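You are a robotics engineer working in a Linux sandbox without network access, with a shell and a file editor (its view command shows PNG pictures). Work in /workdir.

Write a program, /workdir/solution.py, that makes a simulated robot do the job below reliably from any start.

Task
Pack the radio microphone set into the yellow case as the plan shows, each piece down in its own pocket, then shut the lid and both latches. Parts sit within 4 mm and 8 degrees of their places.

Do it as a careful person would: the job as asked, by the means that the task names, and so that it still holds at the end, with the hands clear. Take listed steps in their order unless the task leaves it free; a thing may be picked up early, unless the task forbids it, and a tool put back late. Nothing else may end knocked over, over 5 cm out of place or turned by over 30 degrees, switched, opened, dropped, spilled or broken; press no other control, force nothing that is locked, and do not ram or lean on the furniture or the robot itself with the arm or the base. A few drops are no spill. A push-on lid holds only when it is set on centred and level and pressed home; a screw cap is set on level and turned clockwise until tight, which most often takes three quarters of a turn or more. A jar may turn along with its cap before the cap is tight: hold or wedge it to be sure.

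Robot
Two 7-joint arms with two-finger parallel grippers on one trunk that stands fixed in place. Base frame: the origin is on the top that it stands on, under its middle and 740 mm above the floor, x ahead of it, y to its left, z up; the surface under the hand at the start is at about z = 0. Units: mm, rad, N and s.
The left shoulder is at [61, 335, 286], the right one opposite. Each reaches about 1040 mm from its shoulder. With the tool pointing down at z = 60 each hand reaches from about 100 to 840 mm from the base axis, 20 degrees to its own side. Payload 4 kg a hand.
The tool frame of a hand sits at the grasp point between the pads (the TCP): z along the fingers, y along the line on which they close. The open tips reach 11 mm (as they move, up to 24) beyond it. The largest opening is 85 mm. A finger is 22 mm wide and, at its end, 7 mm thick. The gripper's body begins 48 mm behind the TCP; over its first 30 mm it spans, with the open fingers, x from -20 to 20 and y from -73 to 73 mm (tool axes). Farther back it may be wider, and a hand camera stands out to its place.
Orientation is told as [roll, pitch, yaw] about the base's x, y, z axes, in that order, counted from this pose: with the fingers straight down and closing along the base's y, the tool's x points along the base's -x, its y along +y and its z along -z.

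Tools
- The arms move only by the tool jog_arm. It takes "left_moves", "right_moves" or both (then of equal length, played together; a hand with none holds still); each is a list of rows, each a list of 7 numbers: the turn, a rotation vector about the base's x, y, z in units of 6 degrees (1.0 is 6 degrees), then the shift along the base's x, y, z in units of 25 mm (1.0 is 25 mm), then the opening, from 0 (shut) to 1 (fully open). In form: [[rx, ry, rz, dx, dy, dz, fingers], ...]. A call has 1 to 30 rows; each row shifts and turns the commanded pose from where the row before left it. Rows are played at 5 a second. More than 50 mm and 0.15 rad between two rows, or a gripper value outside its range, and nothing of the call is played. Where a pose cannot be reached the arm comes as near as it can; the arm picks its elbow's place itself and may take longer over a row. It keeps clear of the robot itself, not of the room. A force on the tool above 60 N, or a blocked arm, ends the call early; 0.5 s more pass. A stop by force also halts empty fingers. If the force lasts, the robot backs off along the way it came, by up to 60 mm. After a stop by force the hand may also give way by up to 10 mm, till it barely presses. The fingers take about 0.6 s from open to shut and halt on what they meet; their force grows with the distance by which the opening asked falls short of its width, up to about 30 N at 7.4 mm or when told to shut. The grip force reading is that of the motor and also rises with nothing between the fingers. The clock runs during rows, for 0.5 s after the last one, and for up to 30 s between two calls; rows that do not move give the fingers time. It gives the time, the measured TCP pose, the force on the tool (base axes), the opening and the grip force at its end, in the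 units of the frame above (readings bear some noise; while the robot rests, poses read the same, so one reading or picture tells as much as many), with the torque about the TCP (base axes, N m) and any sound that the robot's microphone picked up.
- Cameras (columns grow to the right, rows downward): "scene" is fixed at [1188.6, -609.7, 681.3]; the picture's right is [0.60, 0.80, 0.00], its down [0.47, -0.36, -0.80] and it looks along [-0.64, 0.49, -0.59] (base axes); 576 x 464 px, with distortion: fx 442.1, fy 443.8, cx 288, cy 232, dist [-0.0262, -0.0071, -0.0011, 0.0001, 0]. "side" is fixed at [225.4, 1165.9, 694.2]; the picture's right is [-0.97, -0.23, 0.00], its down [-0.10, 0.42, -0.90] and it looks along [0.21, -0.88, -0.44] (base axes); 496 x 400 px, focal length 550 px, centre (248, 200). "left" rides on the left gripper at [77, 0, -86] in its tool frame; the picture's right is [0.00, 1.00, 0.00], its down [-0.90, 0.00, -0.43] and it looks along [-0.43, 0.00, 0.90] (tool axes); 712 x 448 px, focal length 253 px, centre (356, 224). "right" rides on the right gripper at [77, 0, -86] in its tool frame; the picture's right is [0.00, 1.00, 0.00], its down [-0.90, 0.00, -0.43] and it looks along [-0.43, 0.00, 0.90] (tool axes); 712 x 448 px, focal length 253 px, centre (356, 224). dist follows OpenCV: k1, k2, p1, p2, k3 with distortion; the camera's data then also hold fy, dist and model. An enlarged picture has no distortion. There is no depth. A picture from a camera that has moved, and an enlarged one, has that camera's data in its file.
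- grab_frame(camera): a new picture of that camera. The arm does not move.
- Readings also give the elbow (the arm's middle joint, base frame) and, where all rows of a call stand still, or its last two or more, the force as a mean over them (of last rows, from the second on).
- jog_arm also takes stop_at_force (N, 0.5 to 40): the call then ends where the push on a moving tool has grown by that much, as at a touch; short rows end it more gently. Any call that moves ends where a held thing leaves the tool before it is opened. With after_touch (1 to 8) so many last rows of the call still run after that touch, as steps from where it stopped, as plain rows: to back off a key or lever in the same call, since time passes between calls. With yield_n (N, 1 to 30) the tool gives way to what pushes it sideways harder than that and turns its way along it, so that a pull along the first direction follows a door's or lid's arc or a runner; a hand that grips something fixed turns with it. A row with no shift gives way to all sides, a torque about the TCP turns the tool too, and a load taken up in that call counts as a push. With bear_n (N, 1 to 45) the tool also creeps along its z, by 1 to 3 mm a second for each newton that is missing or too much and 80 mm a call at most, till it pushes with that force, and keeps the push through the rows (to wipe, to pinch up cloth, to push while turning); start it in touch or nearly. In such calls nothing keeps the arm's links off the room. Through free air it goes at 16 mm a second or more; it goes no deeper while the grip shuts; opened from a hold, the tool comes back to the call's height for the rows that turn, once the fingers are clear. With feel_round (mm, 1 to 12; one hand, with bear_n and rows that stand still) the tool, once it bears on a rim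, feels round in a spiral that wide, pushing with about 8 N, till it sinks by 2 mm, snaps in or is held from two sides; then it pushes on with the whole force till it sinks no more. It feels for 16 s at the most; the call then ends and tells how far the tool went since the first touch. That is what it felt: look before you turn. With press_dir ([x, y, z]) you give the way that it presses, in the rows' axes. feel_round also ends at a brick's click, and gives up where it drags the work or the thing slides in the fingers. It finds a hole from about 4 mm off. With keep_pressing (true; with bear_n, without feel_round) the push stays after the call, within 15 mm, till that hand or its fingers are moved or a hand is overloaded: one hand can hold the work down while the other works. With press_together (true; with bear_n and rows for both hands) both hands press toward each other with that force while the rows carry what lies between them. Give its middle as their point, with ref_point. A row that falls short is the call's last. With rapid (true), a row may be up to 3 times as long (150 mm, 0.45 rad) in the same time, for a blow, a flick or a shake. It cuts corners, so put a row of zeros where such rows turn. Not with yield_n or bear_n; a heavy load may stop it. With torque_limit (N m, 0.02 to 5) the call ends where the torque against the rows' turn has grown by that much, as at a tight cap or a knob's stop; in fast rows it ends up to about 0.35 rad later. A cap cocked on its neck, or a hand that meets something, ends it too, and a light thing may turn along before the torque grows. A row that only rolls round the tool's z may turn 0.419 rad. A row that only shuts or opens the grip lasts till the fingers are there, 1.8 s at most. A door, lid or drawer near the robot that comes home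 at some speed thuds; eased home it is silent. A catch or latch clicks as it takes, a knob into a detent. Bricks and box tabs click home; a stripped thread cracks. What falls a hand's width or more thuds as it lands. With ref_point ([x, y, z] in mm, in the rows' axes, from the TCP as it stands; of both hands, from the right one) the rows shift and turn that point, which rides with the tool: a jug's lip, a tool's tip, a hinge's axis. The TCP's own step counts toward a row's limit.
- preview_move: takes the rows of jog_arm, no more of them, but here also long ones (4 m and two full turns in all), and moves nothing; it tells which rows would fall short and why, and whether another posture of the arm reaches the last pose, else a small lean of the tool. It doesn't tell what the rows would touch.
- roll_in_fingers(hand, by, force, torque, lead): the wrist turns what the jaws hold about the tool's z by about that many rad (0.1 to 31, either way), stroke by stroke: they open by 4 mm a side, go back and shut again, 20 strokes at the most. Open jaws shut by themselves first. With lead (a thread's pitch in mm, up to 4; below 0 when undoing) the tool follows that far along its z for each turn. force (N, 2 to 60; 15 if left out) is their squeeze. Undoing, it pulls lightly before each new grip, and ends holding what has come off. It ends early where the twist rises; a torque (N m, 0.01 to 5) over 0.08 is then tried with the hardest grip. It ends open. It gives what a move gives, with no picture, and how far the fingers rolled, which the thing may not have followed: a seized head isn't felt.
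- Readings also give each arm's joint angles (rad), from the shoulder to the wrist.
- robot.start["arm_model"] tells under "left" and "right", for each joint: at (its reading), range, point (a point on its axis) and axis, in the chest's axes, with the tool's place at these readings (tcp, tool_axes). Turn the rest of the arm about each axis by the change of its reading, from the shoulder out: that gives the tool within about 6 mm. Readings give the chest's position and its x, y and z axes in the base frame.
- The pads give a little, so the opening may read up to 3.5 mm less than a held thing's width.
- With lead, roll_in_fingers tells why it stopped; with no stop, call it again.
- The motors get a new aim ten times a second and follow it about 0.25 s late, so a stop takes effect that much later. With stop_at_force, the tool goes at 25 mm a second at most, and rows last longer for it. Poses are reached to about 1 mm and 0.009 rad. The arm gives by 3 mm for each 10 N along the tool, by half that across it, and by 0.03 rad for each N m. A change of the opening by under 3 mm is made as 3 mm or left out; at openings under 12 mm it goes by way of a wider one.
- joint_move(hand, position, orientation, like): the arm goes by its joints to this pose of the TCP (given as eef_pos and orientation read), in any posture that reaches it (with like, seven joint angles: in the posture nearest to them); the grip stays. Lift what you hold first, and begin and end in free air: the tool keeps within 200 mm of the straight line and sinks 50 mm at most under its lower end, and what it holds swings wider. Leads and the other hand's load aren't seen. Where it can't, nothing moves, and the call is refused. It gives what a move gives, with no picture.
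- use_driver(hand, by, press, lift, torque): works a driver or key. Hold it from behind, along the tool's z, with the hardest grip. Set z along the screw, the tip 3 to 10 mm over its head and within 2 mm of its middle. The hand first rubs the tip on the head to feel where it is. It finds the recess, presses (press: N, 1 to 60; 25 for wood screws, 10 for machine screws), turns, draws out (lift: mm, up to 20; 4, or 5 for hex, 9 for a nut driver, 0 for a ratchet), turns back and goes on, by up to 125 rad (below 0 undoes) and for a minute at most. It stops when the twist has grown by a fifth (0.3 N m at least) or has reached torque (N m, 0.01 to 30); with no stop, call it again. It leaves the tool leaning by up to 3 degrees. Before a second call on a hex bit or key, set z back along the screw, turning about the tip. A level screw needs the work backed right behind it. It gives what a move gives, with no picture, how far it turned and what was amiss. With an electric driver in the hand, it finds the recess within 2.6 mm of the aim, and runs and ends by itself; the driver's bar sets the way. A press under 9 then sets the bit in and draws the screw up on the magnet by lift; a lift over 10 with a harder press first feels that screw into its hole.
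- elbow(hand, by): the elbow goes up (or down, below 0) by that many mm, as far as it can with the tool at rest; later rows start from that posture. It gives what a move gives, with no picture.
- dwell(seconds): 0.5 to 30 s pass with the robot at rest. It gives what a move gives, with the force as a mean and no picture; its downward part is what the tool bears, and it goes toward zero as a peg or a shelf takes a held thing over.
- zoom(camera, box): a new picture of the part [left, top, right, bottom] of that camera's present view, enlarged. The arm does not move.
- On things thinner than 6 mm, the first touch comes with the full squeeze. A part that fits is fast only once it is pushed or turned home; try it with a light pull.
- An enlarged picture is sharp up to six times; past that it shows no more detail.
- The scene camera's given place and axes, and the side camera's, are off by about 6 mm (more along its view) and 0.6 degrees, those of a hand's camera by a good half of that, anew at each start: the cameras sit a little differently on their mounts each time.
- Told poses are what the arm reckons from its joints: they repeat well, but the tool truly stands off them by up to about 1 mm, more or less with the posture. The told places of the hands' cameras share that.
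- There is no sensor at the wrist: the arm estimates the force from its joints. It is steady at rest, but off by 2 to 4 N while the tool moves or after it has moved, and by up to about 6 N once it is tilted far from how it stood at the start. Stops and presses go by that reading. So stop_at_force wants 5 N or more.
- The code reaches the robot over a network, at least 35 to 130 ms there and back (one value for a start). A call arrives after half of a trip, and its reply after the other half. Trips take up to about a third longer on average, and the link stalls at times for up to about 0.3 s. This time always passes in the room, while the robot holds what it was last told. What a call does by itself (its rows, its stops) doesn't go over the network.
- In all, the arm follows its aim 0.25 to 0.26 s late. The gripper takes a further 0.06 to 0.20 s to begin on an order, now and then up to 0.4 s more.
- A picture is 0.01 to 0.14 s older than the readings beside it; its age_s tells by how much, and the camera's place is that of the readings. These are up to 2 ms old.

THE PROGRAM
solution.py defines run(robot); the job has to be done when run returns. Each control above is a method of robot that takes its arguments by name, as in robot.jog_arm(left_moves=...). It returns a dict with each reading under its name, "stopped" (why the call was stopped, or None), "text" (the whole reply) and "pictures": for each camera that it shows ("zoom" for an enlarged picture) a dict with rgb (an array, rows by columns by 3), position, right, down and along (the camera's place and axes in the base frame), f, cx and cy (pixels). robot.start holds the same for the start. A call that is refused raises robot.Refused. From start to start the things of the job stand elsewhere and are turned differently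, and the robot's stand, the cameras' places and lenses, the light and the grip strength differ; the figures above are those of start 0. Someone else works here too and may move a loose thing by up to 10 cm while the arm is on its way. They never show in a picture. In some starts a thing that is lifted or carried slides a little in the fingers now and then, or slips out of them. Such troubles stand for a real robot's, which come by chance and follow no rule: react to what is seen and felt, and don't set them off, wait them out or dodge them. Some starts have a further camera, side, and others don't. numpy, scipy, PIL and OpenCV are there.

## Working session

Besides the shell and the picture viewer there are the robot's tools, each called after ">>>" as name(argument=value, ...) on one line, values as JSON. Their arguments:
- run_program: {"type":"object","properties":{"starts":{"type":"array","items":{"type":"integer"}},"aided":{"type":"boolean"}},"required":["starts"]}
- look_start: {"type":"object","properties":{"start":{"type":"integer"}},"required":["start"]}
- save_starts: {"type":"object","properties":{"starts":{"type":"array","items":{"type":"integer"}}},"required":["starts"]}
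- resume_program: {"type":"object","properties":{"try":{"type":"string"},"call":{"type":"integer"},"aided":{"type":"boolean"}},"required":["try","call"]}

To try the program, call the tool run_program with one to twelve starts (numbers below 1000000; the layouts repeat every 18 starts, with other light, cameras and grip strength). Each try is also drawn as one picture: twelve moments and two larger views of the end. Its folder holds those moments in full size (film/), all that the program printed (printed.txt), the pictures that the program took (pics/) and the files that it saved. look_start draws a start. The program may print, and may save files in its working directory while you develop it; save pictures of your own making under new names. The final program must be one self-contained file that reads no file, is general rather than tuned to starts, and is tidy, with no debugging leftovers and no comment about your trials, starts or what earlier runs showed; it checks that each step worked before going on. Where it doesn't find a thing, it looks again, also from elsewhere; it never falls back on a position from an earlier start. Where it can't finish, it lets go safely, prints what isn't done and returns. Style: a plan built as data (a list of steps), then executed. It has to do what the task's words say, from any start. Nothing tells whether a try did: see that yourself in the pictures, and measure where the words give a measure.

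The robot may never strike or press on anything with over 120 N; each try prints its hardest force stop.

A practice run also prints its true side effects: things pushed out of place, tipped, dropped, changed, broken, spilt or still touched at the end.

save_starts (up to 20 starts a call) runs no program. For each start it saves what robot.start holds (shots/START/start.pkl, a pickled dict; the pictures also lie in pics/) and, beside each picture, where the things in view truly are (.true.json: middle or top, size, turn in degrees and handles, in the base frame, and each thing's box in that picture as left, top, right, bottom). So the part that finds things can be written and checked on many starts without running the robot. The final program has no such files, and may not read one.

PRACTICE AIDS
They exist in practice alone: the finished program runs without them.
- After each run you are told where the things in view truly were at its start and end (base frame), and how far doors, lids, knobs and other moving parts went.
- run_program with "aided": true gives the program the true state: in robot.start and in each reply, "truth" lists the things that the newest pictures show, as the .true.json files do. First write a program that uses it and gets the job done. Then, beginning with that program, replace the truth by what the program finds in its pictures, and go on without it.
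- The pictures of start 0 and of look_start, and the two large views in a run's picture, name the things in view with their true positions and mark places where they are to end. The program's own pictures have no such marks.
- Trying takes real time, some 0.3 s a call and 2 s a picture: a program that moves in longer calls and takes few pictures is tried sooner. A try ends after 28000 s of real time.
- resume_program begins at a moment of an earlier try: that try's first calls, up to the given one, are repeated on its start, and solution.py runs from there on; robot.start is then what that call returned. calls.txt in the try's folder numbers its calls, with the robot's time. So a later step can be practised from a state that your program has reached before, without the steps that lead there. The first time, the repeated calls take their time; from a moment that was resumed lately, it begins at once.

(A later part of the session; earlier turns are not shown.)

```bash
cd /workdir; cat src/j_packing.py
```

```text
# ---------------------------------------------------------------- moving the pieces

EMPTY, SLACK = 8.0, 0.8 # fingers that stand closer than this, or squeeze less, hold nothing
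HOME, SUNK = 3.5, 11.0  # a piece that stops closer than this over its seat is down, or at least past the pocket's rim
ASTRAY = 6.5            # a hand that has sunk farther than this from its aim has tipped the piece over the rim
EASY_REACH = 660.0      # from a shoulder, on the level


class Mover(Workplace):
    """Takes pieces up, and sets them down in a pocket or on the table."""

    def choose(self, pieces, targets, awkward=False, suits=lambda target: True):
        """The cheapest transfer of one of the pieces that an arm can go through, with the poses that lead to it, or None."""
        options = []
        for piece, hand in itertools.product(pieces, self.hands):
            solids = self.scene.solids(piece) + self.other(hand).parked
            options += [(cost + hand.idle, transfer, solids) for cost, transfer in transfers(hand, solids, piece, targets, awkward)]
        extra = Counter({transfer.grasp.frame: self.dice.uniform(0, 2 * self.unrest) for _, transfer, _ in options})
        for _ in range(min(len(options), 40)):
            _, transfer, solids = options.pop(np.argmin([cost + extra[t.grasp.frame] + extra[t.target.frame] for cost, t, _ in options]))
            if not suits(transfer.target):
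                extra[transfer.target.frame] += 100
                continue
            ways = rehearse(transfer, solids)
            if ways and self.cleared(transfer.hand, ways[0] + ways[1]):
                return transfer, ways[0]
            extra[transfer.grasp.frame] += 2
            extra[transfer.target.frame] += 0.5
        return None

    def places(self, piece):
        """Targets on the handiest free spots of the table, at which the piece is no farther from upright than now."""
        skin, case, room = piece.skin(), self.scene.case.frame, Solids(self.scene.solids(piece)[1:])
        as_it_is = Frame((0, 0, (skin[:, 3] - skin[:, :3] @ piece.frame.axes[2]).max()), piece.frame.axes)
        ways = [(Frame.flat(0, 0, case.yaw + yaw) @ frame, turns) for yaw in np.radians(range(0, 360, 45))
                for frame, turns in (*rests(piece.kind), (as_it_is, piece.turns)) if turns <= piece.turns]
        outlines = np.array([frame(skin[:, :3]) for frame, _ in ways])
        spots = np.array([(a + b) / 2 for a, b in itertools.combinations_with_replacement(self.spots, 2) if np.linalg.norm(a - b) < 300])
        reaches = np.array([np.linalg.norm((spots - hand.arm.shoulder)[:, :2], axis=1) for hand in self.hands])
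        merits = room.clearance(spots[:, None] + 30 * UP, 0, far=200) - 200 * (case.local(spots)[:, 1] > 100) - 200 * (reaches.min(0) < 200)
        fitting = {}
        for reach in reaches:
            chosen = []
            for index in np.argsort(1000 * (reach > EASY_REACH) - merits):
                if len(chosen) < 3 and all(np.linalg.norm(spots[index] - other) > 50 for other in chosen):
                    fitting[index] = room.clearance(outlines + spots[index], skin[:, 3]) > 10
                    chosen += [spots[index]] * int(fitting[index].any())
        return [Target(frame.shifted(spots[index]), 2.0, 20 * turns - merits[index] / 40)
                for index, fits in fitting.items() for frame, turns in itertools.compress(ways, fits)]

    def take(self, transfer, way_in):
        """Goes over the piece, grips it and lifts it."""
        hand, piece, grasp = transfer[:3]
        hand.grip = transfer.opening
        hand.go(*way_in)
        self.review(hand, piece)
        pose = hand.near(taking(piece, grasp))
        hover = shifted(pose, HOVER * transfer.rise)
        hand.go(shifted(pose, 45 * transfer.rise))
        if hand.feel(pose) > 4:
            hand.back_off(hover)
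            piece.touches += 1
            if piece.touches > 2 * bool(piece.turns):
                self.lose(piece)
            raise Setback(f"the fingers touched something at the {piece.kind.name}")
        hand.fingers(0)
        if not (EMPTY if piece.kind is WINDSHIELD else grasp.width - 4) < hand.opening < grasp.width + 2.5:
            hand.fingers(transfer.opening)
            hand.back_off(hover)
            self.lose(piece)
            raise Setback(f"the fingers missed the {piece.kind.name}")
        hand.load, hand.grasp, hand.held = piece, grasp, grasp.frame.inverse()
        hand.go(hover, stride=20)

    def watch_load(self, hand):
        """Sees how the piece lies in the fingers, and that it is still there; gives the picture."""
        picture, piece = hand.look(), hand.load
        found = see_held(picture, piece.kind, hand.grasp)
        if found.score > LIKELY:
            hand.held = found.frame
        piece.frame = hand.tool @ hand.held
        if hand.opening < EMPTY or hand.squeeze < SLACK and found.score < SURE:
            hand.load = None
            self.lose(piece)
            raise Setback(f"the {piece.kind.name} has slipped out of the fingers")
        return picture

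    def follow_case(self, hand, picture, reach=4.0):
        """Sees where the open case stands; False if the hand had to rise to find it."""
        if self.see_case(hand, picture, reach):
            return True
        self.travel(hand, np.r_[hand.aim[:2], max(hand.aim[2], 260), hand.aim[3:]])
        picture = hand.look()
        if not (self.see_case(hand, picture, 6) or self.hunt_case(hand, picture, 130, 0.8)):
            raise Setback("the case is not where it was")
        return False

    def placing(self, hand, target):
        """The pose at which a hand sets its load on a target, as it now lies in the fingers."""
        piece = hand.load
        for _, _, pose in placings(Space(hand.arm, self.solids(hand, piece)), piece.kind, hand.held.inverse(), hand.grasp.width, [target], -1):
            return hand.near(pose)
        raise Setback(f"the {piece.kind.name} has slid too far in the fingers")

    def let_go(self, hand):
        """Opens the fingers a little and draws them up clear of the piece."""
        hand.load = None
        hand.fingers(hand.grasp.width + LET_GO)
        hand.back_off(shifted(hand.aim, HOVER * UP))

    def insert(self, hand, target, pocket):
        """Carries the piece over its pocket, lines it up by sight and lowers it till it sits."""
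        case, piece = self.scene.case, hand.load
        place = case.frame.inverse() @ target.frame
        clear = (FOAM_TOP + 6 - place.origin[2] + piece.kind.size[2] / 2) * UP

        def put():
            return self.placing(hand, target._replace(frame=case.frame @ place))

        for _ in range(4):
            self.travel(hand, over(put(), piece.kind, target))
            if not self.follow_case(hand, self.watch_load(hand)):
                continue
            self.travel(hand, over(put(), piece.kind, target))
            if hand.feel(shifted(put(), clear)) > HOME:
                hand.back_off(over(put(), piece.kind, target))
                continue
            if not self.follow_case(hand, self.watch_load(hand), 2.5):
                continue
            hand.go(shifted(put(), clear), stride=10)
            home = put()
            if hand.feel(shifted(home, -0.7 * UP)) > HOME + 0.7:
                self.watch_load(hand)
                hand.bear(10.0, feel_round=4.5)
            if hand.pose[2] - home[2] < SUNK and np.linalg.norm((hand.pose - home)[:2]) < ASTRAY:
                break
            hand.back_off(np.r_[hand.aim[:2], shifted(home, clear)[2:]])
        else:
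            raise Setback(f"the {piece.kind.name} does not go into the {pocket.name}")
        certain = (hand.tool @ hand.grasp.frame.inverse()).origin[2] - place.origin[2] < HOME
        piece.pocket, piece.seat = pocket, place
        self.let_go(hand)
        picture = hand.look()
        if self.follow_case(hand, picture) and not self.sits(hand, picture, piece) or not (certain or self.pat(hand, piece)):
            self.lose(piece)
            raise Setback(f"the {piece.kind.name} does not sit in the {pocket.name}")
        self.unrest = 0

    def sits(self, hand, picture, piece):
        """Whether the picture shows a piece down in its pocket."""
        place = self.scene.case.frame @ piece.seat
        found = settle([picture], piece.kind, place, self.blockers(hand, piece), (1.5, 1.5, 3, 0.03, 0.03, 0.03))
        return found.score > SURE and is_seated(found.frame, place)

    def pat(self, hand, piece):
        """Whether the shut fingers feel the top of the packed piece under them as low as it should be."""
        above, top = hand.aim, piece.seat.origin[2] + (MIC_RADIUS if piece.kind.form == "mic" else piece.kind.size[2] / 2)
        low = shifted(above, UP * (top - hand.tool(oblong(0, 0, tip_reach(0), PAD_WIDTH, 14))[:, 2].min()))
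        hand.fingers(0)
        short = hand.feel(low)
        hand.back_off(above)
        return short < HOME + 1

    def set_down(self, hand, target):
        """Sets the piece that a hand holds on the table; how it stands there is then seen anew."""
        piece = hand.load
        self.travel(hand, over(self.placing(hand, target), piece.kind, target))
        self.watch_load(hand)
        put = self.placing(hand, target)
        hand.go(over(put, piece.kind, target), stride=25)
        if hand.feel(shifted(put, -3 * UP)) > 22:
            hand.back_off(over(put, piece.kind, target))
            self.watch_load(hand)
            self.spots = [spot for spot in self.spots if np.linalg.norm(spot[:2] - target.frame.origin[:2]) > 30] or self.spots
            raise Setback(f"something is in the way of the {piece.kind.name}")
        piece.frame = target.frame
        self.let_go(hand)
        self.lose(piece)

    def put_away(self, hand):
        """Sets the piece that a hand holds on the best free spot that it can get to."""
        piece = hand.load
        self.watch_load(hand)
        space = Space(hand.arm, self.solids(hand, piece))
        options = placings(space, piece.kind, hand.held.inverse(), hand.grasp.width, self.places(piece))
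        options.sort(key=lambda option: option[0] + 5 * abs(option[2][4]) + self.dice.uniform(0, 2 * self.unrest)
                     + np.linalg.norm(option[2][:3] - hand.aim[:3]) / 100)
        spheres = load_spheres(piece, hand.held, hand.grasp.width)
        for _, target, put in options[:25]:
            route = space.route(hand.joints, hand.aim, over(put, piece.kind, target), spheres, loaded=True)
            if route and hand.can([*route.poses, np.r_[put[:3], route.poses[-1][3:]]]):
                return self.set_down(hand, target)
        raise Setback(f"there is no place for the {piece.kind.name}")

    def put_down(self, hand):
        """Lowers the piece that a hand holds onto whatever is right under it, and lets it go there."""
        piece, above = hand.load, hand.aim
        if hand.feel(np.r_[above[:2], 15, above[3:]]) < HOME:
            hand.back_off(above)
            raise Setback(f"there is nothing to set the {piece.kind.name} down on")
        piece.frame = hand.tool @ hand.held
        self.lose(piece)
        self.let_go(hand)

    def free_hands(self):
        """Has the hands set down what they hold."""
        for hand in self.hands:
            for _ in range(3):
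                if hand.load:
                    attempt(f"free the {hand.side} hand", self.put_away, hand)
            if hand.load:
                self.put_down(hand)

    def recover(self):
        """Frees the hands after a setback, and takes them up and out of the way."""
        self.unrest += 1
        self.free_hands()
        for hand in self.hands:
            if hand.aim[2] < 200:
                attempt("raise a hand", self.travel, hand, np.r_[hand.aim[:2], 200, hand.aim[3:]])
        self.withdraw()
```

```bash
cd /workdir; cat src/l_job.py src/z_plan.py src/0_head.py; cat src/h_hand.py
```

```text
# ---------------------------------------------------------------- the job

class Job(Closer):
    """Decides how each pocket gets its piece."""

    def pack_directly(self, pieces, pocket, either_way=False):
        """Moves one of the pieces straight into the pocket; False if no hand can."""
        chosen = self.choose(pieces, seats(self.scene.case.frame, pocket, either_way))
        if chosen:
            self.take(*chosen)
            self.insert(chosen[0].hand, chosen[0].target, pocket)
        return bool(chosen)

    def restage(self, piece, awkward=False, lid=LID_OPEN, either_way=False):
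        """Moves a piece to a free spot from which it can go on, with the lid at an angle meanwhile; False if no hand can."""
        case, solids = self.scene.case, self.scene.solids(piece)
        homes = [target for pocket in self.empty_pockets() if self.wanted[pocket] is piece.kind
                 for target in seats(case.frame, pocket, either_way)]

        def leads_on(target):
            moved = Piece(piece.kind, target.frame)
            onward = [place for place in self.places(moved) if Piece(piece.kind, place.frame).turns < moved.turns] if moved.turns else homes
            return any(transfers(hand, solids + self.other(hand).parked, moved, onward) for hand in self.hands)

        def best():
            places = self.places(piece)
            return self.choose([piece], places, awkward, leads_on) or piece.turns > 2 and self.choose([piece], places)

        if lid != LID_OPEN:
            self.withdraw()
            case.lid = lid
            helps = best()
            case.lid = LID_OPEN
            if not helps:
                return False
            self.swing_lid(lid)
            self.withdraw()
        chosen = best()
        if chosen:
            self.take(*chosen)
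            self.set_down(chosen[0].hand, chosen[0].target)
        elif lid != LID_OPEN:
            self.open_lid()
        return bool(chosen)

    def make_room(self, piece):
        """Moves away a piece that keeps the fingers from a fallen one; False if there is none that a hand can take."""
        gaps = {other: piece.gap(other) for other in self.scene.pieces if other is not piece}
        for other in sorted((other for other in gaps if gaps[other] < 35), key=lambda other: gaps[other] + 40 * (other.kind.form == "mic")):
            pocket, other.pocket = other.pocket, None
            if self.restage(other):
                return True
            other.pocket = pocket
        return False

    def get_ready(self):
        """Sees to it that the hands are free, the arms in a good posture, the lid wide open and all pieces known."""
        self.free_hands()
        for hand in self.hands:
            if abs(hand.joints[2]) > 0.9:
                self.park(hand)
        if self.scene.case.lid != LID_OPEN:
            self.open_lid()
        self.survey()

    def pack(self, pocket, patient):
        """Fills a pocket; unless patient, it leaves it for later where the piece cannot go straight in."""
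        case = self.scene.case
        for _ in range(10):
            self.get_ready()
            if pocket not in self.empty_pockets():
                return
            strays = [piece for piece in self.loose() if case.holds(piece.frame(piece.skin()[:, :3])).any()]
            if strays:
                if any(map(self.restage, strays)) or any(map(self.make_room, strays)):
                    continue
                raise Setback(f"no hand has room to take the fallen {strays[0].kind.name} out of the case")
            pieces = [piece for piece in self.loose() if piece.kind is self.wanted[pocket]]
            worst = max(pieces, key=lambda piece: piece.turns)
            if worst.turns and (self.restage(worst) or patient and self.make_room(worst)):
                continue
            upright = [piece for piece in pieces if not piece.turns]
            if self.pack_directly(upright, pocket) or not patient:
                return
            if not (not worst.turns and self.restage(worst)
                    or self.pack_directly(upright, pocket, either_way=True)
                    or any(self.restage(worst, awkward, lid, either_way=True) for awkward in (False, True) for lid in LID_RESTS)):
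                break
        raise Setback(f"no hand has room to move the {self.wanted[pocket].name}")

    def check_pockets(self):
        """Sees each piece in its pocket once more, and packs anew any that is out of place."""
        for pocket in self.empty_pockets():
            self.pack(pocket, True)
        if self.empty_pockets():
            raise Setback("a pocket is empty")
        unseen = self.packed()
        for _ in range(3):
            points = np.array([self.scene.case.frame(piece.seat((0, 0, piece.kind.size[2] / 2 + 3))) for piece in unseen])
            hand, _ = self.visit(points, np.ones(len(points)), (200, 300), 300)
            picture = hand.look(points.mean(0), 170)
            if self.follow_case(hand, picture):
                unseen = [piece for piece in unseen if not self.sits(hand, picture, piece)]
            if not unseen:
                return
        for piece in unseen:
            self.lose(piece)
        raise Setback("out of place: " + ", ".join(piece.kind.name for piece in unseen))

    def undone(self):
        """What is not done of the job."""
        case = self.scene.case or Case(AHEAD)
        faults = [f"the {pocket.name} is not filled" for pocket in self.empty_pockets()]
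        if case.lid > 0:
            faults.append("the lid is not shut")
        return faults + [f"the {name} latch is not shut" for name, x in LATCHES.items() if x not in case.clicked]

    def give_up(self):
        """Lets go safely of whatever the hands hold, and takes them clear."""
        attempt("free the hands", self.free_hands)
        attempt("take the hands clear", self.withdraw)
# ---------------------------------------------------------------- the plan

Step = namedtuple("Step", "name action arguments tries needed", defaults=((), 4, True))


def make_plan(job):
    return [
        Step("raise the hands", job.raise_hands),
        Step("find the case", job.find_case),
        Step("find the plan", job.find_plan),
        Step("calibrate the hand cameras", job.calibrate_cameras),
        Step("read the plan", job.read_plan),
        Step("find the pieces", job.survey),
        *(Step(f"fill the {pocket.name} if that is easy", job.pack, (pocket, False), needed=False) for pocket in POCKETS),
        *(Step(f"fill the {pocket.name}", job.pack, (pocket, True), 6, needed=False) for pocket in POCKETS),
        Step("check the pockets", job.check_pockets, tries=6),
        Step("shut the lid", job.shut_lid, tries=6),
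        *(Step(f"{verb} the {name} latch", job.shut_latch, (x,), 5) for verb in ("shut", "check") for name, x in LATCHES.items()),
        Step("take the hands clear", job.withdraw),
    ]


def carry_out(job, step):
    """Tries a step till it goes through, recovering after each setback; False if it never does."""
    for _ in range(step.tries):
        if attempt(step.name, step.action, *step.arguments):
            return True
        attempt("recover", job.recover)
    return False


def run(robot):
    job = Job(robot)
    for step in make_plan(job):
        if not carry_out(job, step) and step.needed:
            job.give_up()
            print(f"Not done: could not {step.name}", *job.undone(), sep="; ")
            return
    print("The set is packed, and the lid and both latches are shut.")
"""Packs the radio microphone set into the yellow case, then shuts the lid and both latches."""

import itertools
from collections import Counter, namedtuple

import cv2
import numpy as np
from PIL import Image, ImageDraw, ImageFont
from scipy.spatial.transform import Rotation
# ---------------------------------------------------------------- the hands

ROW_SHIFT, ROW_TURN, MOST_ROWS = 46.0, 0.14, 30
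TOUCH = 8.0     # the growth of force that counts as a touch


class Setback(Exception):
    """Something did not go as it should; the step can be tried anew."""


def attempt(name, action, *arguments):
    """Whether an action went through; tells of the setback if not."""
    try:
        action(*arguments)
    except Setback as setback:
        print(f"{name}: {setback}")
        return False
    return True


def eased(a, b, stride):
    """Poses from a to b, one for each row, that start and end slowly."""
    turned = Rotation.from_euler("xyz", [a[3:], (a[3:] + b[3:]) / 2])
    swing = max(np.linalg.norm(b[3:] - a[3:]), 2 * (turned[1] * turned[0].inv()).magnitude())
    count = int(np.ceil(max(1.5 * np.linalg.norm(b[:3] - a[:3]) / stride, 1.7 * swing / ROW_TURN, 1)))
    share = np.arange(1, count + 1) / count
    return a + np.outer(share ** 2 * (3 - 2 * share), b - a)


class Hand:
    """One arm with its gripper and camera; aim is the commanded pose, pose the measured one."""

    def __init__(self, robot, side):
        self.robot, self.side = robot, side
        self.arm = Arm(side, robot.start)
        self.aim = np.zeros(6)
        self.read(robot.start)
        self.aim, self.grip, self.mount = self.pose, FULL_OPENING, Frame()
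        self.load = self.grasp = self.held = None   # the piece in the fingers, how it was taken, and its frame in the tool's
        self.first_picture = self.picture(robot.start["pictures"][side])
        self.lens = self.tool.inverse() @ self.first_picture.told
        self.field = cv2.erode(self.first_picture.open_view(), np.ones((31, 31), np.uint8))
        self.park = np.r_[self.arm.shoulder + (200, 270 * np.sign(self.arm.shoulder[1]), 100), 0, 0, 0]
        self.park[5] = wrap(self.arm.bearing(self.park) + np.pi)
        self.parked = self.arm.solids(self.arm.posture(self.park), FULL_OPENING)

    @property
    def idle(self):
        return np.linalg.norm(self.aim[:3] - self.park[:3]) < 15

    def read(self, reply):
        side = self.side
        self.tool = Frame.of_tool(np.r_[reply[f"{side}_eef_pos"], reply[f"{side}_orientation"]])
        self.pose = self.tool.tool_pose(self.aim[5])
        self.joints = np.array(reply[f"{side}_joint angles"])
        self.opening, self.squeeze = reply[f"{side}_opening"], reply[f"{side}_gripper_force"]
        self.force = np.array(reply[f"{side}_contact_force"])
        leant = next((line for line in reply["text"].splitlines() if side in line and "leant on" in line), None)
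        self.stopped, self.heard = reply.get("stopped") or leant, str(reply.get("heard"))

    def moves(self, poses):
        """The rows that lead from the aim through poses."""
        path = np.r_[self.aim[None], poses]
        turns = Rotation.from_euler("xyz", path[:, 3:])
        rows = np.c_[(turns[1:] * turns[:-1].inv()).as_rotvec() / np.radians(6), np.diff(path[:, :3], axis=0) / 25,
                     np.full(len(poses), self.grip / FULL_OPENING)]
        return {f"{self.side}_moves": rows.tolist()}

    def can(self, poses):
        """Whether the robot itself sees no hindrance along legs through poses; True if the way is too long to ask about."""
        try:
            return "fall short" not in self.robot.preview_move(**self.moves(between([self.aim, *poses], 1000, 0.7)[1:]))["text"]
        except self.robot.Refused:
            return True

    def play(self, poses, **options):
        """Runs one row for each pose; False if the robot stopped on the way, or the arm leant on something."""
        for first in range(0, len(poses), MOST_ROWS):
            part = np.array(poses[first:first + MOST_ROWS])
            reply = self.robot.jog_arm(**self.moves(part), **options)
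            self.aim = part[-1]
            self.read(reply)
            if self.stopped:
                self.aim = self.pose
                return False
        return True

    def near(self, pose):
        """The pose with the yaw that lies nearest to the hand's."""
        return np.r_[pose[:5], self.aim[5] + wrap(pose[5] - self.aim[5])]

    def off(self, pose):
        """How far the tool stands from a pose, counting a turn as it shows 100 mm away."""
        return np.linalg.norm((self.pose - pose) * (1, 1, 1, 100, 100, 100))

    def rest(self):
        """Lets the arm come to rest."""
        self.read(self.robot.dwell(seconds=0.5))

    def go(self, *poses, stride=ROW_SHIFT):
        """Moves through free air along straight legs, and comes to rest."""
        legs = [eased(a, b, stride) for a, b in zip((self.aim, *poses), poses) if np.abs(b - a).max() > 1e-6]
        if legs and not self.play(np.concatenate(legs)):
            raise Setback(f"the {self.side} hand was stopped ({self.stopped})")
        self.rest()
        short, self.aim = self.off(self.aim), self.pose
        if short > 5:
            raise Setback(f"the {self.side} hand fell short")

    def back_off(self, pose):
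        """Moves away from what the hand touched; its aim may have sunk under the load, and the parting may stop it."""
        for _ in range(3):
            self.play(eased(self.aim, pose, 25))
            self.rest()
            self.aim = self.pose
            if self.off(pose) < 5:
                return
        raise Setback(f"the {self.side} hand cannot back off")

    def feel(self, pose, stride=5.0):
        """Moves slowly toward a pose till the hand touches something; gives how far short it ended."""
        if self.play(between([self.aim, pose], stride)[1:], stop_at_force=TOUCH):
            self.rest()
        return np.linalg.norm(self.pose[:3] - pose[:3])

    def bear(self, force, **options):
        """Pushes down on what the hand touches."""
        self.play([self.aim] * 5, bear_n=force, press_dir=[0, 0, -1], **options)
        self.aim = self.pose

    def fingers(self, opening):
        self.grip = float(np.clip(opening, 0, FULL_OPENING))
        self.play([self.aim])
        self.rest()

    def jump(self, pose):
        """Goes to a pose by the joints, into the posture with the elbow on top; False if it cannot."""
        like = self.arm.posture(pose)
        try:
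            reply = self.robot.joint_move(hand=self.side, position=pose[:3].tolist(), orientation=wrap(pose[3:]).tolist(),
                                          like=like.tolist())
        except self.robot.Refused:
            return False
        self.aim = pose
        self.read(reply)
        self.aim = self.pose
        return self.off(pose) < 10 and np.abs(self.joints - like).max() < 0.8

    def eye(self, pose):
        return Frame.of_tool(pose) @ self.lens @ self.mount

    def picture(self, shot):
        return Picture(shot, self.mount, self.tool, self.opening)

    def look(self, centre=None, radius=0.0):
        """A new picture; given a ball, one that is enlarged to show it."""
        wide = self.first_picture
        if centre is not None:
            corners = np.array(list(itertools.product((-1, 1), repeat=3))) * (radius, radius, 0.4 * radius)
            pixels = wide.pixels(self.eye(self.pose).local(centre) + corners)
            half = wide.size / 2 * np.clip((np.ptp(pixels, axis=0) / wide.size).max(), 1 / 6, 1)
            if half[0] < 0.4 * wide.size[0]:
                middle = np.clip((pixels.min(0) + pixels.max(0)) / 2, half, wide.size - half)
                box = np.r_[middle - half, middle + half].tolist()
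                return self.picture(self.robot.zoom(camera=self.side, box=box)["pictures"]["zoom"])
        return self.picture(self.robot.grab_frame(camera=self.side)["pictures"][self.side])

    def shares(self, pose, points, facing, near, blockers):
        """How well (0 to 1) the camera shows each point from a pose; it shows best from within near."""
        eye = self.eye(pose)
        seen = eye.local(points)
        shares = (seen[:, 2] > 60) * sample(self.field, self.first_picture.pixels(seen))
        shares *= np.clip(near / np.linalg.norm(seen, axis=1), 0, 1) ** 2 * np.clip((unit(eye.origin - points) @ facing - 0.5) / 0.3, 0, 1)
        shares[shares > 0] *= ~blockers.hide(eye.origin, points[shares > 0])
        return shares
```

```bash
cd /workdir; cat src/i_workplace.py
```

```text
# ---------------------------------------------------------------- getting about and looking round

SAFE_HEIGHT = 400.0     # above the open lid and the plan
HIGH_UP = (SAFE_HEIGHT - 15, SAFE_HEIGHT + 30)
AHEAD = Frame((400, 0, 0))  # the middle of what the hands reach
BEHIND = -40.0          # no hand goes farther back than this to look
SEARCH_RADIUS = 720.0   # how far from the case pieces are looked for
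FALL_REACH = 250.0      # how far from where it was last seen a piece may lie fallen


class Workplace:
    """The two hands and what they have seen. One hand works while the other is parked."""

    def __init__(self, robot):
        self.robot = robot
        self.hands = [Hand(robot, side) for side in ("left", "right")]
        self.scene = Scene()
        self.wanted = {pocket: pocket.kinds[0] for pocket in POCKETS}
        self.spots = []     # places on the table where pieces have stood
        self.lost = []      # where pieces were last seen that are now missing
        self.unrest = 0     # the setbacks since a piece last went in; they vary the choice of grasp and place
        self.dice = np.random.default_rng(1)

    def other(self, hand):
        return self.hands[hand is self.hands[0]]

    def solids(self, hand, without=None):
        other = self.other(hand)
        return self.scene.solids(without) + other.arm.solids(other.joints, other.opening)

    def blockers(self, hand, without=None):
        """What can hide something from a hand's camera; its load has a margin, lest its outline pass for an edge behind it."""
        load = Piece(hand.load.kind, hand.tool @ hand.held).solids() if hand.load else []
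        return Solids(self.solids(hand, without or hand.load) + hand.arm.solids(hand.joints, hand.opening)[:3]
                      + [solid._replace(half=solid.half + 3) for solid in load])

    def travel(self, hand, goal):
        """Takes a hand, with what it holds, to a pose by a clear route."""
        load = hand.load
        spheres = load_spheres(load, hand.held, hand.opening) if load else hand_spheres(max(hand.opening, hand.grip))
        route = Space(hand.arm, self.solids(hand, load)).route(hand.joints, hand.aim, goal, spheres, bool(load), approved=hand.can)
        if route is None:
            raise Setback(f"the {hand.side} hand has no clear way")
        hand.go(*route.poses, stride=34.0 if load else ROW_SHIFT)

    def swing_out(self, hand):
        """Raises a hand above everything, and brings its arm by the joints to where it parks."""
        reach = hand.aim[:2] - hand.arm.shoulder[:2]
        high = np.r_[hand.arm.shoulder[:2] + reach * min(1, 440 / np.linalg.norm(reach)), SAFE_HEIGHT + 50, hand.aim[3:]]
        for goal in (np.r_[hand.aim[:2], max(hand.aim[2], SAFE_HEIGHT - 20), hand.aim[3:]], high):
            hand.play(eased(hand.aim, goal, ROW_SHIFT))
            hand.aim = hand.pose
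        if hand.pose[2] < SAFE_HEIGHT - 30 or not hand.jump(shifted(hand.park, 60 * UP)):
            raise Setback(f"the {hand.side} arm cannot take up its working posture")
        hand.go(np.r_[hand.park[:5], hand.aim[5]])

    def raise_hands(self):
        for hand in self.hands:
            if not hand.idle:
                self.swing_out(hand)

    def park(self, hand):
        """Takes a hand out of the way, and its arm back into the posture with the elbow on top."""
        if not hand.idle and not attempt("park a hand", self.travel, hand, hand.park):
            hand.feel(shifted(hand.aim, np.clip(hand.aim[2] - 300, -100, 0) * hand.tool.axes[:, 2]))
            hand.aim = hand.pose
            if not attempt("park a hand", self.travel, hand, hand.park):
                self.swing_out(hand)
        if np.abs(hand.joints - hand.arm.posture(hand.park)).max() > 0.4:
            hand.jump(hand.park)

    def withdraw(self):
        for hand in self.hands:
            self.park(hand)

    def cleared(self, hand, poses):
        """Parks the other hand; whether this one can then go through some poses."""
        self.park(self.other(hand))
        return hand.can(poses)

    def visit(self, points, worth, heights, near, hands=None, facing=UP, suits=lambda pose: True):
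        """Takes a hand to where it best sees these points; gives the hand and how well it sees each."""
        options = []
        for hand in hands or self.hands:
            solids = self.scene.solids() + self.other(hand).parked
            space, blockers = Space(hand.arm, solids), Solids([*solids, hand.arm.base])
            count = 700
            aims = points[self.dice.choice(len(points), count, p=worth / worth.sum())]
            height = self.dice.uniform(*heights, count)
            poses = np.c_[aims[:, :2] + facing[:2] * height[:, None] + self.dice.normal(0, 0.4, (count, 2)) * height[:, None], height,
                          np.zeros(count), self.dice.uniform(-0.45, 0.5, count), self.dice.uniform(-np.pi, np.pi, count)]
            links, stretch = space.arm_gaps(poses)
            handy = (links > 25) & (stretch > 260) & (stretch < 700) & (poses[:, 0] > BEHIND)
            poses = poses[handy & np.array([suits(pose) for pose in poses])][:130]
            for pose in poses[space.gaps(poses, hand_spheres(FULL_OPENING)) > 35] if len(poses) else []:
                shares = hand.shares(pose, points, facing, near, blockers)
                gain = shares @ worth / (1 + np.linalg.norm(pose[:3] - hand.aim[:3]) / 3000)
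                options.append((gain, hand, pose, shares, space))
        for gain, hand, pose, shares, space in sorted(options, key=lambda option: -option[0])[:15]:
            route = gain > 0 and space.route(hand.joints, hand.aim, pose, hand_spheres(FULL_OPENING), detours=25 * bool(self.scene.board))
            if route and self.cleared(hand, route.poses):
                hand.grip = FULL_OPENING
                hand.go(*route.poses)
                return hand, shares
        raise Setback("no hand gets a view of the place")

    def empty_pockets(self):
        return [pocket for pocket in POCKETS if all(piece.pocket is not pocket for piece in self.scene.pieces)]

    def packed(self):
        return [piece for piece in self.scene.pieces if piece.pocket]

    def loose(self):
        return [piece for piece in self.scene.pieces if not piece.pocket]

    def missing(self):
        """The kinds of piece that are neither packed nor seen on the table."""
        kinds = list(THE_SET)
        for piece in self.scene.pieces:
            kinds.remove(piece.kind)
        return kinds

    def lose(self, piece):
        """Forgets where a piece is, so that it is looked for anew."""
        self.scene.pieces.remove(piece)
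        self.lost.append(piece.frame.origin)

    def see_case(self, hand, picture, reach):
        """Fits the open case to a picture; False if it does not show within that reach of where it was."""
        case = self.scene.case
        frame, found = refine(picture, open_case_edges(self.empty_pockets()), case.frame, (reach / 2, reach / 2, 0.7, 0.003, 0.003, reach / 300),
                              self.blockers(hand), reaches=np.geomspace(reach, 1, 4))
        if found.support < 0.5 - 4 / max(found.count, 1):
            return False
        case.frame = Frame.flat(*frame.origin[:2], frame.yaw)
        return True

    def hunt_case(self, hand, picture, reach, swing):
        """Finds the open case in a picture though it has been shifted and turned; False if it does not show."""
        case = self.scene.case
        before = case.frame
        case.frame = locate([picture], case_marks(), before, reach, swing)[1]
        frames = [case.frame @ Frame.flat(0, 0, yaw) for yaw in np.radians(np.arange(-4, 4.1, 1))]
        case.frame = search([picture], open_case_edges(self.empty_pockets()), frames, 15, 3, self.blockers(hand))[0][1]
        if self.see_case(hand, picture, 6):
            return True
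        case.frame = before
        return False

    def overviews(self):
        """The first picture of every camera, and new ones of the fixed cameras."""
        shots = self.robot.start["pictures"]
        fixed = [name for name in shots if name not in ("left", "right")]
        return [*(hand.first_picture for hand in self.hands), *(Picture(shots[name]) for name in fixed),
                *(Picture(self.robot.grab_frame(camera=name)["pictures"][name]) for name in fixed)]

    def find_case(self):
        """Goes over the places where the overviews seem to show the case, till it is seen from above."""
        guesses = [locate([picture], case_marks(), AHEAD, 800) for picture in self.overviews()]
        for _, frame in sorted(guesses, key=lambda guess: -guess[0]):
            self.scene.case = Case(frame)
            points = frame([(pocket.x, pocket.y, FOAM_TOP) for pocket in POCKETS])
            hand, _ = self.visit(points, np.ones(len(points)), HIGH_UP, 450)
            if self.hunt_case(hand, hand.look(), 250, np.pi):
                return
        raise Setback("the case is not in sight")

    def find_plan(self):
        """Finds the plan's board in the overviews, or else by looking round from high up."""
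        pictures, ring, unseen = self.overviews(), circle(*self.scene.case.frame.origin[:2], 130, 450), np.ones(40)
        for _ in range(8):
            found = max((match_plan(picture, AHEAD, 900) for picture in pictures), key=lambda option: option.score)
            if found.score > FAINT:
                self.scene.board = found.frame
                return
            hand, shares = self.visit(ring, unseen, HIGH_UP, 600)
            pictures, unseen = [hand.look()], unseen * (1 - 0.7 * shares)
        raise Setback("the plan is not in sight")

    def calibrate_cameras(self):
        """Finds how each hand's camera truly sits, from views of the empty case."""
        case = self.scene.case
        points = case.frame([(pocket.x, pocket.y, FOAM_TOP) for pocket in POCKETS])
        pictures = {}
        for hand in sorted(self.hands, key=lambda hand: np.linalg.norm(hand.aim[:3] - case.frame.origin)):
            yaws = []
            for heights in ((250, 330), (150, 200), (150, 200)):
                self.visit(points, np.ones(len(points)), heights, 260, [hand],
                           suits=lambda pose: all(abs(wrap(pose[5] - yaw)) > 1.2 for yaw in yaws))
                yaws.append(hand.aim[5])
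                pictures.setdefault(hand, []).append(hand.look(points.mean(0), 170))
        frame, mounts, found = calibrate(case.frame, list(pictures.values()))
        if found.support < 0.72 - 0.08 * self.unrest:
            self.find_case()
            raise Setback("the views of the case do not agree")
        case.frame = frame
        for hand, mount in zip(pictures, mounts):
            hand.mount = mount

    def read_plan(self):
        """Reads from the plan which of two like pieces goes where."""
        pairs = [pocket for pocket in POCKETS if len(pocket.kinds) > 1]
        sheet = sheet_frame(self.scene.board)
        points = self.scene.board(np.concatenate([patch(pocket) for pocket in POCKETS]))
        hand, _ = self.visit(points + 6 * sheet.axes[:, 2], np.ones(len(points)), (250, SAFE_HEIGHT), 500, facing=sheet.axes[:, 2])
        picture = hand.look(points.mean(0), 250)
        score, board, _ = match_plan(picture, self.scene.board, 200)
        if score < FAINT:
            self.find_plan()
            raise Setback("the plan is not where it seemed to be")
        self.scene.board = board
        for pocket in pairs:
            pixels = picture.project(board(patch(pocket)))
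            self.wanted[pocket] = max(pocket.kinds, key=lambda kind: sample(picture.channel(kind.tint), pixels).mean())
        if len({self.wanted[pocket] for pocket in pairs}) < len(pairs):
            raise Setback("the plan cannot be read")

    def notice(self, hand, picture):
        """Takes a closer look at whatever in a picture could be a missing piece that stands on the table."""
        for tint in ("red", "blue", "green", "orange", "gold", "pale"):
            for point in hints(picture, tint):
                kinds = {kind for kind in self.missing() if kind.tint == tint or kind is TIN and tint == "pale"}
                blockers = self.blockers(hand)
                if np.linalg.norm(point - self.scene.case.frame.origin) > SEARCH_RADIUS:
                    continue
                if blockers.clearance(point[None, None], 0)[0] < 6 or blockers.hide(picture.camera.origin, point[None])[0]:
                    continue
                guesses = [(match(picture, kind, point, 30 if kind.size[0] > 100 else 20, blockers), kind)
                           for kind in kinds if kind.text or not self.lost]
                for guess, kind in sorted(guesses, key=lambda pair: -pair[0].score):
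                    if guess.score > LIKELY + 0.1 * (tint == "pale") and guess.shown > 0.75 and self.identify(hand, kind, guess.frame):
                        break

    def identify(self, hand, kind, guess):
        """Keeps a piece if an enlarged picture shows it where it is guessed to be; its print tells which way round it is."""
        picture = hand.look(guess.origin, max(kind.size) / 2 + 25)
        found = match(picture, kind, guess.origin, 12, self.blockers(hand))
        ahead, back = read_label(picture, kind, found.frame) if kind.text else (1, 0)
        if found.score < (SURE if kind.text else BEYOND_DOUBT) or found.shown < 0.75 or max(ahead, back) < LEGIBLE:
            return False
        self.scene.pieces.append(Piece(kind, found.frame @ Frame.flat(0, 0, np.pi * (back > ahead))))
        self.spots += [found.frame.origin * (1, 1, 0)] * (not self.lost)
        return True

    def notice_fallen(self, picture, inspected):
        """Inspects the patches in a picture that could be a lost piece."""
        eye, known = picture.camera.origin, Solids(self.scene.solids())

        def resting(point):
            """Where a piece that shows in the direction of a point would lie on what is behind it."""
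            ray = point + np.outer(np.arange(-130, 130, 4), unit(point - eye))
            return ray[max(np.argmax(known.hide(eye, ray)) - 7, 0)]

        for kind in set(self.missing()):
            alike = [solid for piece in self.scene.pieces if kind.tint in ("pale", piece.kind.tint) for solid in piece.solids()]
            if kind is TIN:
                alike += [solid for solid in self.scene.case.solids() if solid.name != "foam"]
            reach = FALL_REACH if kind.form == "box" else SEARCH_RADIUS
            points = [resting(point) for point in hints(picture, kind.tint, alike + board_solids(self.scene.board))
                      if any(np.linalg.norm((point - last)[:2]) < reach for last in self.lost)]
            for point in points[:3]:
                if kind in self.missing() and all(other is not kind or np.linalg.norm(point - place) > 20 for other, place in inspected):
                    inspected.append((kind, point))
                    self.inspect(kind, point)

    def look_round(self, point, radius):
        """Enlarged pictures of a ball from up to three sides."""
        pictures = []
        for bearing in self.scene.case.frame.yaw + np.radians([-90, 0, 180, 90]):
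            facing = turn(yaw=bearing) @ unit(np.array([0.7, 0, 1]))
            try:
                hand, _ = self.visit(point[None] + 15 * UP, np.ones(1), (190, 260), 260, facing=facing,
                                     suits=lambda pose: unit(self.hands[0].eye(pose).origin - point) @ facing > 0.92)
            except Setback:
                continue
            pictures.append(hand.look(point, radius))
            if len(pictures) == 3:
                break
        return pictures

    def inspect(self, kind, point):
        """Keeps a piece that lies near a point in whatever way, and gives up on those that it has pushed aside."""
        pictures = self.look_round(point, max(kind.size) / 2 + 45)
        if len(pictures) < 2:
            return
        known, movable = self.scene.solids(), {other.kind.name for other in self.loose()} - {kind.name}
        found = match_fallen(pictures, kind, point, known, movable)
        if FAINT < found.score < BEYOND_DOUBT:
            found = max(found, match_fallen(pictures, kind, found.frame.origin, known, movable), key=lambda option: option.score)
        if found.score < (SURE + BEYOND_DOUBT) / 2:
            return
        piece = Piece(kind, oriented(pictures, kind, found.frame))
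        if not piece.turns:
            piece.frame = standing(kind, piece.frame.origin, piece.frame.yaw)
        for other in self.loose():
            if piece.gap(other) < -7:
                self.lose(other)
        self.scene.pieces.append(piece)

    def count_in(self, piece):
        """Counts a loose piece as packed if it lies in its pocket."""
        local, axis = self.scene.case.frame.inverse() @ piece.frame, 0 if piece.kind.form == "mic" else 2
        for pocket in self.empty_pockets():
            place = seat(pocket)
            if self.wanted[pocket] is piece.kind and is_seated(local, place) and local.axes[:, axis] @ place.axes[:, axis] > 0.995:
                piece.pocket, piece.seat = pocket, Frame(place.origin, local.axes)

    def sweep(self, around, reach, heights, views):
        """Looks over a part of the table, from where it shows most that is not yet seen, till no piece is missing."""
        steps = np.linspace(-reach, reach, 31)
        cells = np.array([(around[0] + x, around[1] + y, 40) for x in steps for y in steps if np.hypot(x, y) < reach])
        cells[self.scene.case.holds(cells) & bool(self.lost), 2] = CARRY_BOTTOM
        unseen, inspected = np.exp(-2 * (np.linalg.norm((cells - around)[:, :2], axis=1) / reach) ** 2), []
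        for _ in range(views):
            if not self.missing():
                return
            gaps = Solids(self.scene.solids()[1:]).clearance(cells[:, None], 0, far=500)
            hand, shares = self.visit(cells, unseen * (gaps > 15) * np.exp(-(gaps / 200) ** 2) + 1e-9, heights, heights[1] + 30)
            picture = hand.look()
            self.notice(hand, picture)
            if self.lost:
                self.notice_fallen(picture, inspected)
            unseen = unseen * (1 - 0.9 * shares)

    def survey(self):
        """Looks for the missing pieces: first where they were last seen, then all over the table."""
        for last in self.lost[::-1]:
            self.sweep(last, FALL_REACH, (200, 300), 3)
        self.sweep(self.scene.case.frame.origin, SEARCH_RADIUS, (230, SAFE_HEIGHT), 8)
        missing = self.missing()
        if missing:
            # a microphone that was seen back to front would cover its neighbour, so these are looked for anew
            self.scene.pieces = [piece for piece in self.scene.pieces if piece.pocket or piece.kind.form != "mic"]
            raise Setback("not found: " + ", ".join(kind.name for kind in missing))
        self.lost = []
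        for piece in self.loose():
            self.count_in(piece)

    def track(self, hand, picture, piece):
        """Follows a loose piece in a picture; gives how far it has moved, or None if it does not show near where it was."""
        blockers = self.blockers(hand, piece)
        start = search([picture], piece_edges(piece.kind), [piece.frame], 9, 3, blockers)[0][1]
        found = settle([picture], piece.kind, start, blockers)
        moved = np.linalg.norm(found.frame.origin - piece.frame.origin)
        if found.score < (FAINT if moved < 3 else SURE):
            return None
        piece.frame = found.frame
        return moved

    def review(self, hand, wanted):
        """Looks anew at the wanted piece under a hand, and at the loose ones around it."""
        picture, changed = hand.look(), []
        for piece in self.loose():
            shown = judge(picture, piece_edges(piece.kind), piece.frame, self.blockers(hand, piece)).shown
            if piece is wanted or shown > 0.55 and np.linalg.norm(piece.frame.origin - picture.camera.origin) < 330:
                moved = self.track(hand, picture, piece)
                if moved is None and (piece is wanted or shown > 0.8):
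                    self.lose(piece)
                if piece not in self.scene.pieces or moved and moved > 8:
                    changed.append(piece.kind.name)
        if changed:
            raise Setback("not where it was: " + ", ".join(changed))
```

```bash
cd /workdir; cat src/k_closing.py; grep -n "ELBOW_BEND" src/*.py; sed -n '/^def see_held/,/^def /p' src/g_finding.py
```

```text
# ---------------------------------------------------------------- lid and latches

TAB_WIDTH, LATCH_WIDTH = 70.0, 36.0
LID_MIDWAY, LID_FALLS = np.radians([66, 30])            # the lid still stays up by itself at the one, and not at the other
LID_RESTS = (LID_OPEN, np.radians(76), LID_MIDWAY, 0.0)
LATCH_SHUT, LATCH_RAISED, LATCH_IN_REACH = np.radians([7, 15, 26])
HOLD_DOWN, MOST_PUSH = 35.0, 47.0
PAST_HOME = 18.0        # fingers that have pushed a latch this far from where they began have missed it or moved the case
HOLD_OPENING = 42.0
PUSH_LEANS = (0, 0.2, -0.2, 0.4, -0.4)


class Closer(Mover):
    """Works the lid and the latches."""

    def over_case(self, points, side, lean):
        """The poses at points of the case frame with the fingers closing along the hinge, leaning about their tips."""
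        frame = self.scene.case.frame
        angles = lean, 0, frame.yaw + side * np.pi / 2
        back = tip_reach(0) * (Frame.of_tool(np.r_[0, 0, 0, angles]).axes[:, 2] + UP)
        return [np.r_[frame(point) - back, angles] for point in points]

    def approaches(self, hand, points, opening, other_arm, touched, leans=(0,)):
        """Each way for a hand through some points: the poses that lead to the first, those at them all, and the joints at the end."""
        solids = self.scene.solids() + other_arm
        room = Space(hand.arm, [solid for solid in solids if solid.name != touched])
        for lean, side in itertools.product(leans, (1, -1)):
            path = np.array(self.over_case(points, side, lean))
            if Space(hand.arm, other_arm).gaps(path, hand_spheres(opening)).min() < 15 or room.arm_gaps(path)[0].min() < LINK_GAP:
                continue
            route = Space(hand.arm, solids).route(hand.joints, hand.aim, path[0], hand_spheres(max(opening, hand.opening)))
            if route:
                path[:, 5] = route.poses[-1][5]
                joints = room.trace(route.joints, path)
                if joints is not None and self.cleared(hand, [*route.poses, *path[1::len(path) // 6 + 1], path[-1]]):
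                    yield route.poses, path, joints

    def reach(self, points, opening, touched):
        """Takes whichever hand can follow some points to the first of them; gives the hand and its poses."""
        for hand in sorted(self.hands, key=lambda hand: hand.idle):
            for way_in, path, _ in self.approaches(hand, points, opening, self.other(hand).parked, touched):
                hand.grip = opening
                hand.go(*way_in)
                return hand, path
        raise Setback(f"no hand gets to the {touched}")

    def see_lid(self):
        """Sees from high up at what angle the lid stands."""
        case = self.scene.case
        points = np.concatenate([(case.frame @ lid_frame(angle))(lattice((-150, 0, 150), [-285], [26])) for angle in np.linspace(0, LID_OPEN, 6)])
        hand, _ = self.visit(points, np.ones(len(points)), HIGH_UP, 400)
        score, angle = lid_angle(hand.look(), case.frame)
        if score < FAINT:
            raise Setback("the lid is not in sight")
        case.lid = angle * (angle > LID_FALLS)

    def swing_lid(self, angle):
        """Pinches the lid's tab and leads the lid round to an angle, easing it home if that is 0."""
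        case = self.scene.case
        points = [lid_frame(a)((0, -269.6, 26)) + 7 * UP for a in np.linspace(case.lid, angle, int(abs(angle - case.lid) / 0.06) + 2)]
        hand, (above, *arc, _) = self.reach([points[0] + 45 * UP, *points, points[-1] + 45 * UP], FULL_OPENING, "lid")
        touched = hand.feel(arc[0]) > 4
        if not touched:
            hand.fingers(TAB_WIDTH - 6)
        if touched or abs(hand.opening - TAB_WIDTH) > 3:
            hand.fingers(FULL_OPENING)
            hand.back_off(above)
            self.see_lid()
            raise Setback("the fingers missed the lid's tab")
        through = hand.play(arc[1:] if angle else arc[1:-2])
        if through and not angle:
            hand.rest()
            through = any(hand.feel(arc[-1], stride=2.0) < 12 for _ in range(3))
        _, y, z = case.frame.local(hand.pose[:3])
        case.lid = angle if through else np.arctan2(z - RIM - 7, 125 - y) - np.arctan2(26, 269.6)
        hand.fingers(FULL_OPENING)
        hand.back_off(shifted(hand.aim, 45 * UP))
        if not through:
            self.see_lid()
            raise Setback("the lid did not go all the way")

    def open_lid(self):
        """Opens the lid wide; from shut it takes a new grip midway, or the tab would roll out of the fingers."""
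        if self.scene.case.lid < LID_FALLS:
            self.swing_lid(LID_MIDWAY)
            self.see_lid()
        self.swing_lid(LID_OPEN)

    def see_shut_case(self):
        """Sees that the lid is shut, and where the case stands."""
        case = self.scene.case
        points = case.frame(oblong(0, 0, LID_TOP + 8, 330, 250))
        hand, _ = self.visit(points, np.ones(4), (300, 380), 400)
        frame = match_shut_case(hand.look(), case.frame)
        if frame is None:
            raise Setback("the case does not look shut")
        case.frame, case.lid = frame, 0.0

    def shut_lid(self):
        if self.scene.case.lid > 0:
            self.swing_lid(0)
        self.see_shut_case()

    def see_latch(self, x):
        """Sees at what angle a latch stands; one that has clicked counts as shut till two looks in a row show otherwise."""
        case = self.scene.case
        points, facing = case.frame([(x, -165, 90), (x, -200, 70)]), case.frame.axes @ unit(np.array([0, -0.3, 1]))
        hand, _ = self.visit(points, np.ones(2), (200, 260), 260, facing=facing,
                             suits=lambda pose: unit(self.hands[0].eye(pose).origin - points[0]) @ facing > 0.93)
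        score, angle = latch_angle(hand.look(case.frame((x, -160, 60)), 70), case.frame, x, case.latches[x])
        if score < LIKELY:
            raise Setback("the latch is not in sight")
        if min(angle, case.latches[x]) > LATCH_SHUT:
            case.clicked.discard(x)
        case.latches[x] = np.clip(angle, 0, LATCH_OPEN)

    def raise_latch(self, x):
        """Pinches an open latch and turns it up to the lid's ledge."""
        case = self.scene.case
        points = [latch_frame(x, a)((0, -17, 54)) + 12 * UP for a in np.linspace(case.latches[x], LATCH_RAISED, 10)]
        hand, (above, *arc) = self.reach([np.r_[points[0][:2], 160], *points], LATCH_WIDTH + 20, "latch")
        hand.go(shifted(arc[0], 45 * UP))
        through = hand.feel(arc[0]) < 4
        if through:
            hand.fingers(LATCH_WIDTH - 6)
            through = abs(hand.opening - LATCH_WIDTH) < 3 and hand.play(arc[1:])
        hand.fingers(LATCH_WIDTH + 20)
        hand.back_off(np.r_[hand.aim[:2], above[2:]])
        if not through:
            raise Setback("the fingers missed the latch")

    def share_latch(self, x):
        """A way for one hand to bear on the lid, and one for the other to push a latch meanwhile."""
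        height = LID_TOP + tip_reach(HOLD_OPENING)
        push = [(x, y, z) for y, z in ((-200, 160), (-200, 78), (-180, 78), (-165, 78))]
        for (along, back), holder in itertools.product(itertools.product((0.7 * x, 0.3 * x, -0.3 * x, -x), (40, 90, 0)), self.hands[::-1]):
            pusher = self.other(holder)
            press = [(along, back, height + z) for z in (40, 12, -8)]
            for hold in self.approaches(holder, press, HOLD_OPENING, pusher.parked, "lid"):
                for way in self.approaches(pusher, push, 0.0, holder.arm.solids(hold[2], HOLD_OPENING), "latch", PUSH_LEANS):
                    return holder, hold, pusher, way
        raise Setback("the hands do not both get to the case")

    def push_home(self, pusher, touch):
        """Pushes a latch in small steps till it clicks; False if the force grows too much or the fingers stray first."""
        unloaded, inward = pusher.force, self.scene.case.frame.axes[:, 1]
        pusher.play(eased(pusher.aim, touch, 8))
        for _ in range(20):
            gone = (pusher.pose - touch)[:3]
            astray = pusher.stopped or gone[2] > 9 or gone @ inward > PAST_HOME
            if "click" in pusher.heard or astray or (unloaded - pusher.force) @ inward > MOST_PUSH:
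                break
            pusher.play(np.linspace(pusher.aim, shifted(pusher.aim, 3 * inward), 3)[1:])
        return "click" in pusher.heard

    def press_latch(self, x):
        """One hand bears on the lid so that the case stays put; the other presses a raised latch till it clicks."""
        case = self.scene.case
        self.withdraw()
        holder, (holder_in, (clear, low, deep), _), pusher, (pusher_in, (above, back, touch, _), _) = self.share_latch(x)
        holder.grip, pusher.grip = HOLD_OPENING, 0.0
        holder.go(*holder_in)
        holder.go(low, stride=15)
        pusher.go(*pusher_in)
        if pusher.feel(back) < 4 and 2 < holder.feel(deep) < 14:
            holder.bear(HOLD_DOWN, keep_pressing=True)
            if self.push_home(pusher, touch):
                case.clicked.add(x)
                case.latches[x] = 0.0
        pusher.back_off(np.r_[back[:2], pusher.pose[2], back[3:]])
        holder.back_off(clear)
        pusher.go(above, stride=25)
        self.park(pusher)
        if x not in case.clicked:
            raise Setback("the latch did not click")

    def shut_latch(self, x):
        """Shuts a latch, unless it has clicked and is still seen to be home."""
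        case = self.scene.case
        self.see_shut_case()
        self.see_latch(x)
        if x not in case.clicked and case.latches[x] > LATCH_IN_REACH:
            self.raise_latch(x)
            self.see_latch(x)
        if x not in case.clicked and case.latches[x] <= LATCH_IN_REACH:
            self.press_latch(x)
            self.see_latch(x)
        if x not in case.clicked or case.latches[x] > LATCH_SHUT:
            raise Setback("the latch does not look shut")
src/c_arm.py:5:ELBOW_BEND = 0.3                                                    # the least bend of a stretched arm
src/c_arm.py:23:        self.low[3] = ELBOW_BEND
def see_held(picture, kind, grasp):
    """How a piece lies in the fingers, as a match in the tool's frame; it may have slid or swung from where it was gripped."""
    edges, camera, tool, gripped = piece_edges(kind), picture.camera.inverse(), picture.tool, grasp.frame.inverse()
    down = unit(-tool.axes[2] * (1, 0, 1))
    axes = np.c_[np.cross((0, 1, 0), down), (0, 1, 0), down]
    squash = min(picture.opening / grasp.width, 1) if kind is WINDSHIELD else 1
    pivot = np.array([0, 0, tip_reach(picture.opening) - 8])

    def fitted(aside, slide, swing):
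        def moved(change):
            return nudge(np.r_[pivot + axes @ (change[:3] + (aside, 0, slide)), change[3:6] + (0, swing, 0)]) @ gripped.shifted(-pivot)

        def seen(change):
            return tool @ Frame(axes=np.diag([1, squash + change[6], 1])) @ moved(change)

        sight = Sight(picture, edges, lambda change: camera @ seen(change), None)
        change = fit([sight], (1.3, 0.8, 2.5, 0.008, 0.015, 0.008, 0.06)).change
        found = judge(picture, edges, seen(change), None)._replace(frame=moved(change))
        return found.score - 0.012 * min(np.linalg.norm(found.frame.origin - gripped.origin), 20) - 0.1 * bool(swing), found

    options = [fitted(0, slide, 0) for slide in range(0, 21, 5)]
    if kind is not WINDSHIELD and max(found.score for _, found in options) < SURE:
        swung = lattice([0], (0, 6, 12), np.radians(range(-50, 51, 4)))
        off_centre = lattice([aside for aside in range(-65, 66, 5) if 0 < abs(aside) < kind.size[0] / 2], (0, 7), [0])
        options += [option for option in itertools.starmap(fitted, np.r_[swung, off_centre]) if option[1].score > SURE]
    return max(options, key=lambda option: option[0])[1]


def match_plan(picture, around, reach):
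```

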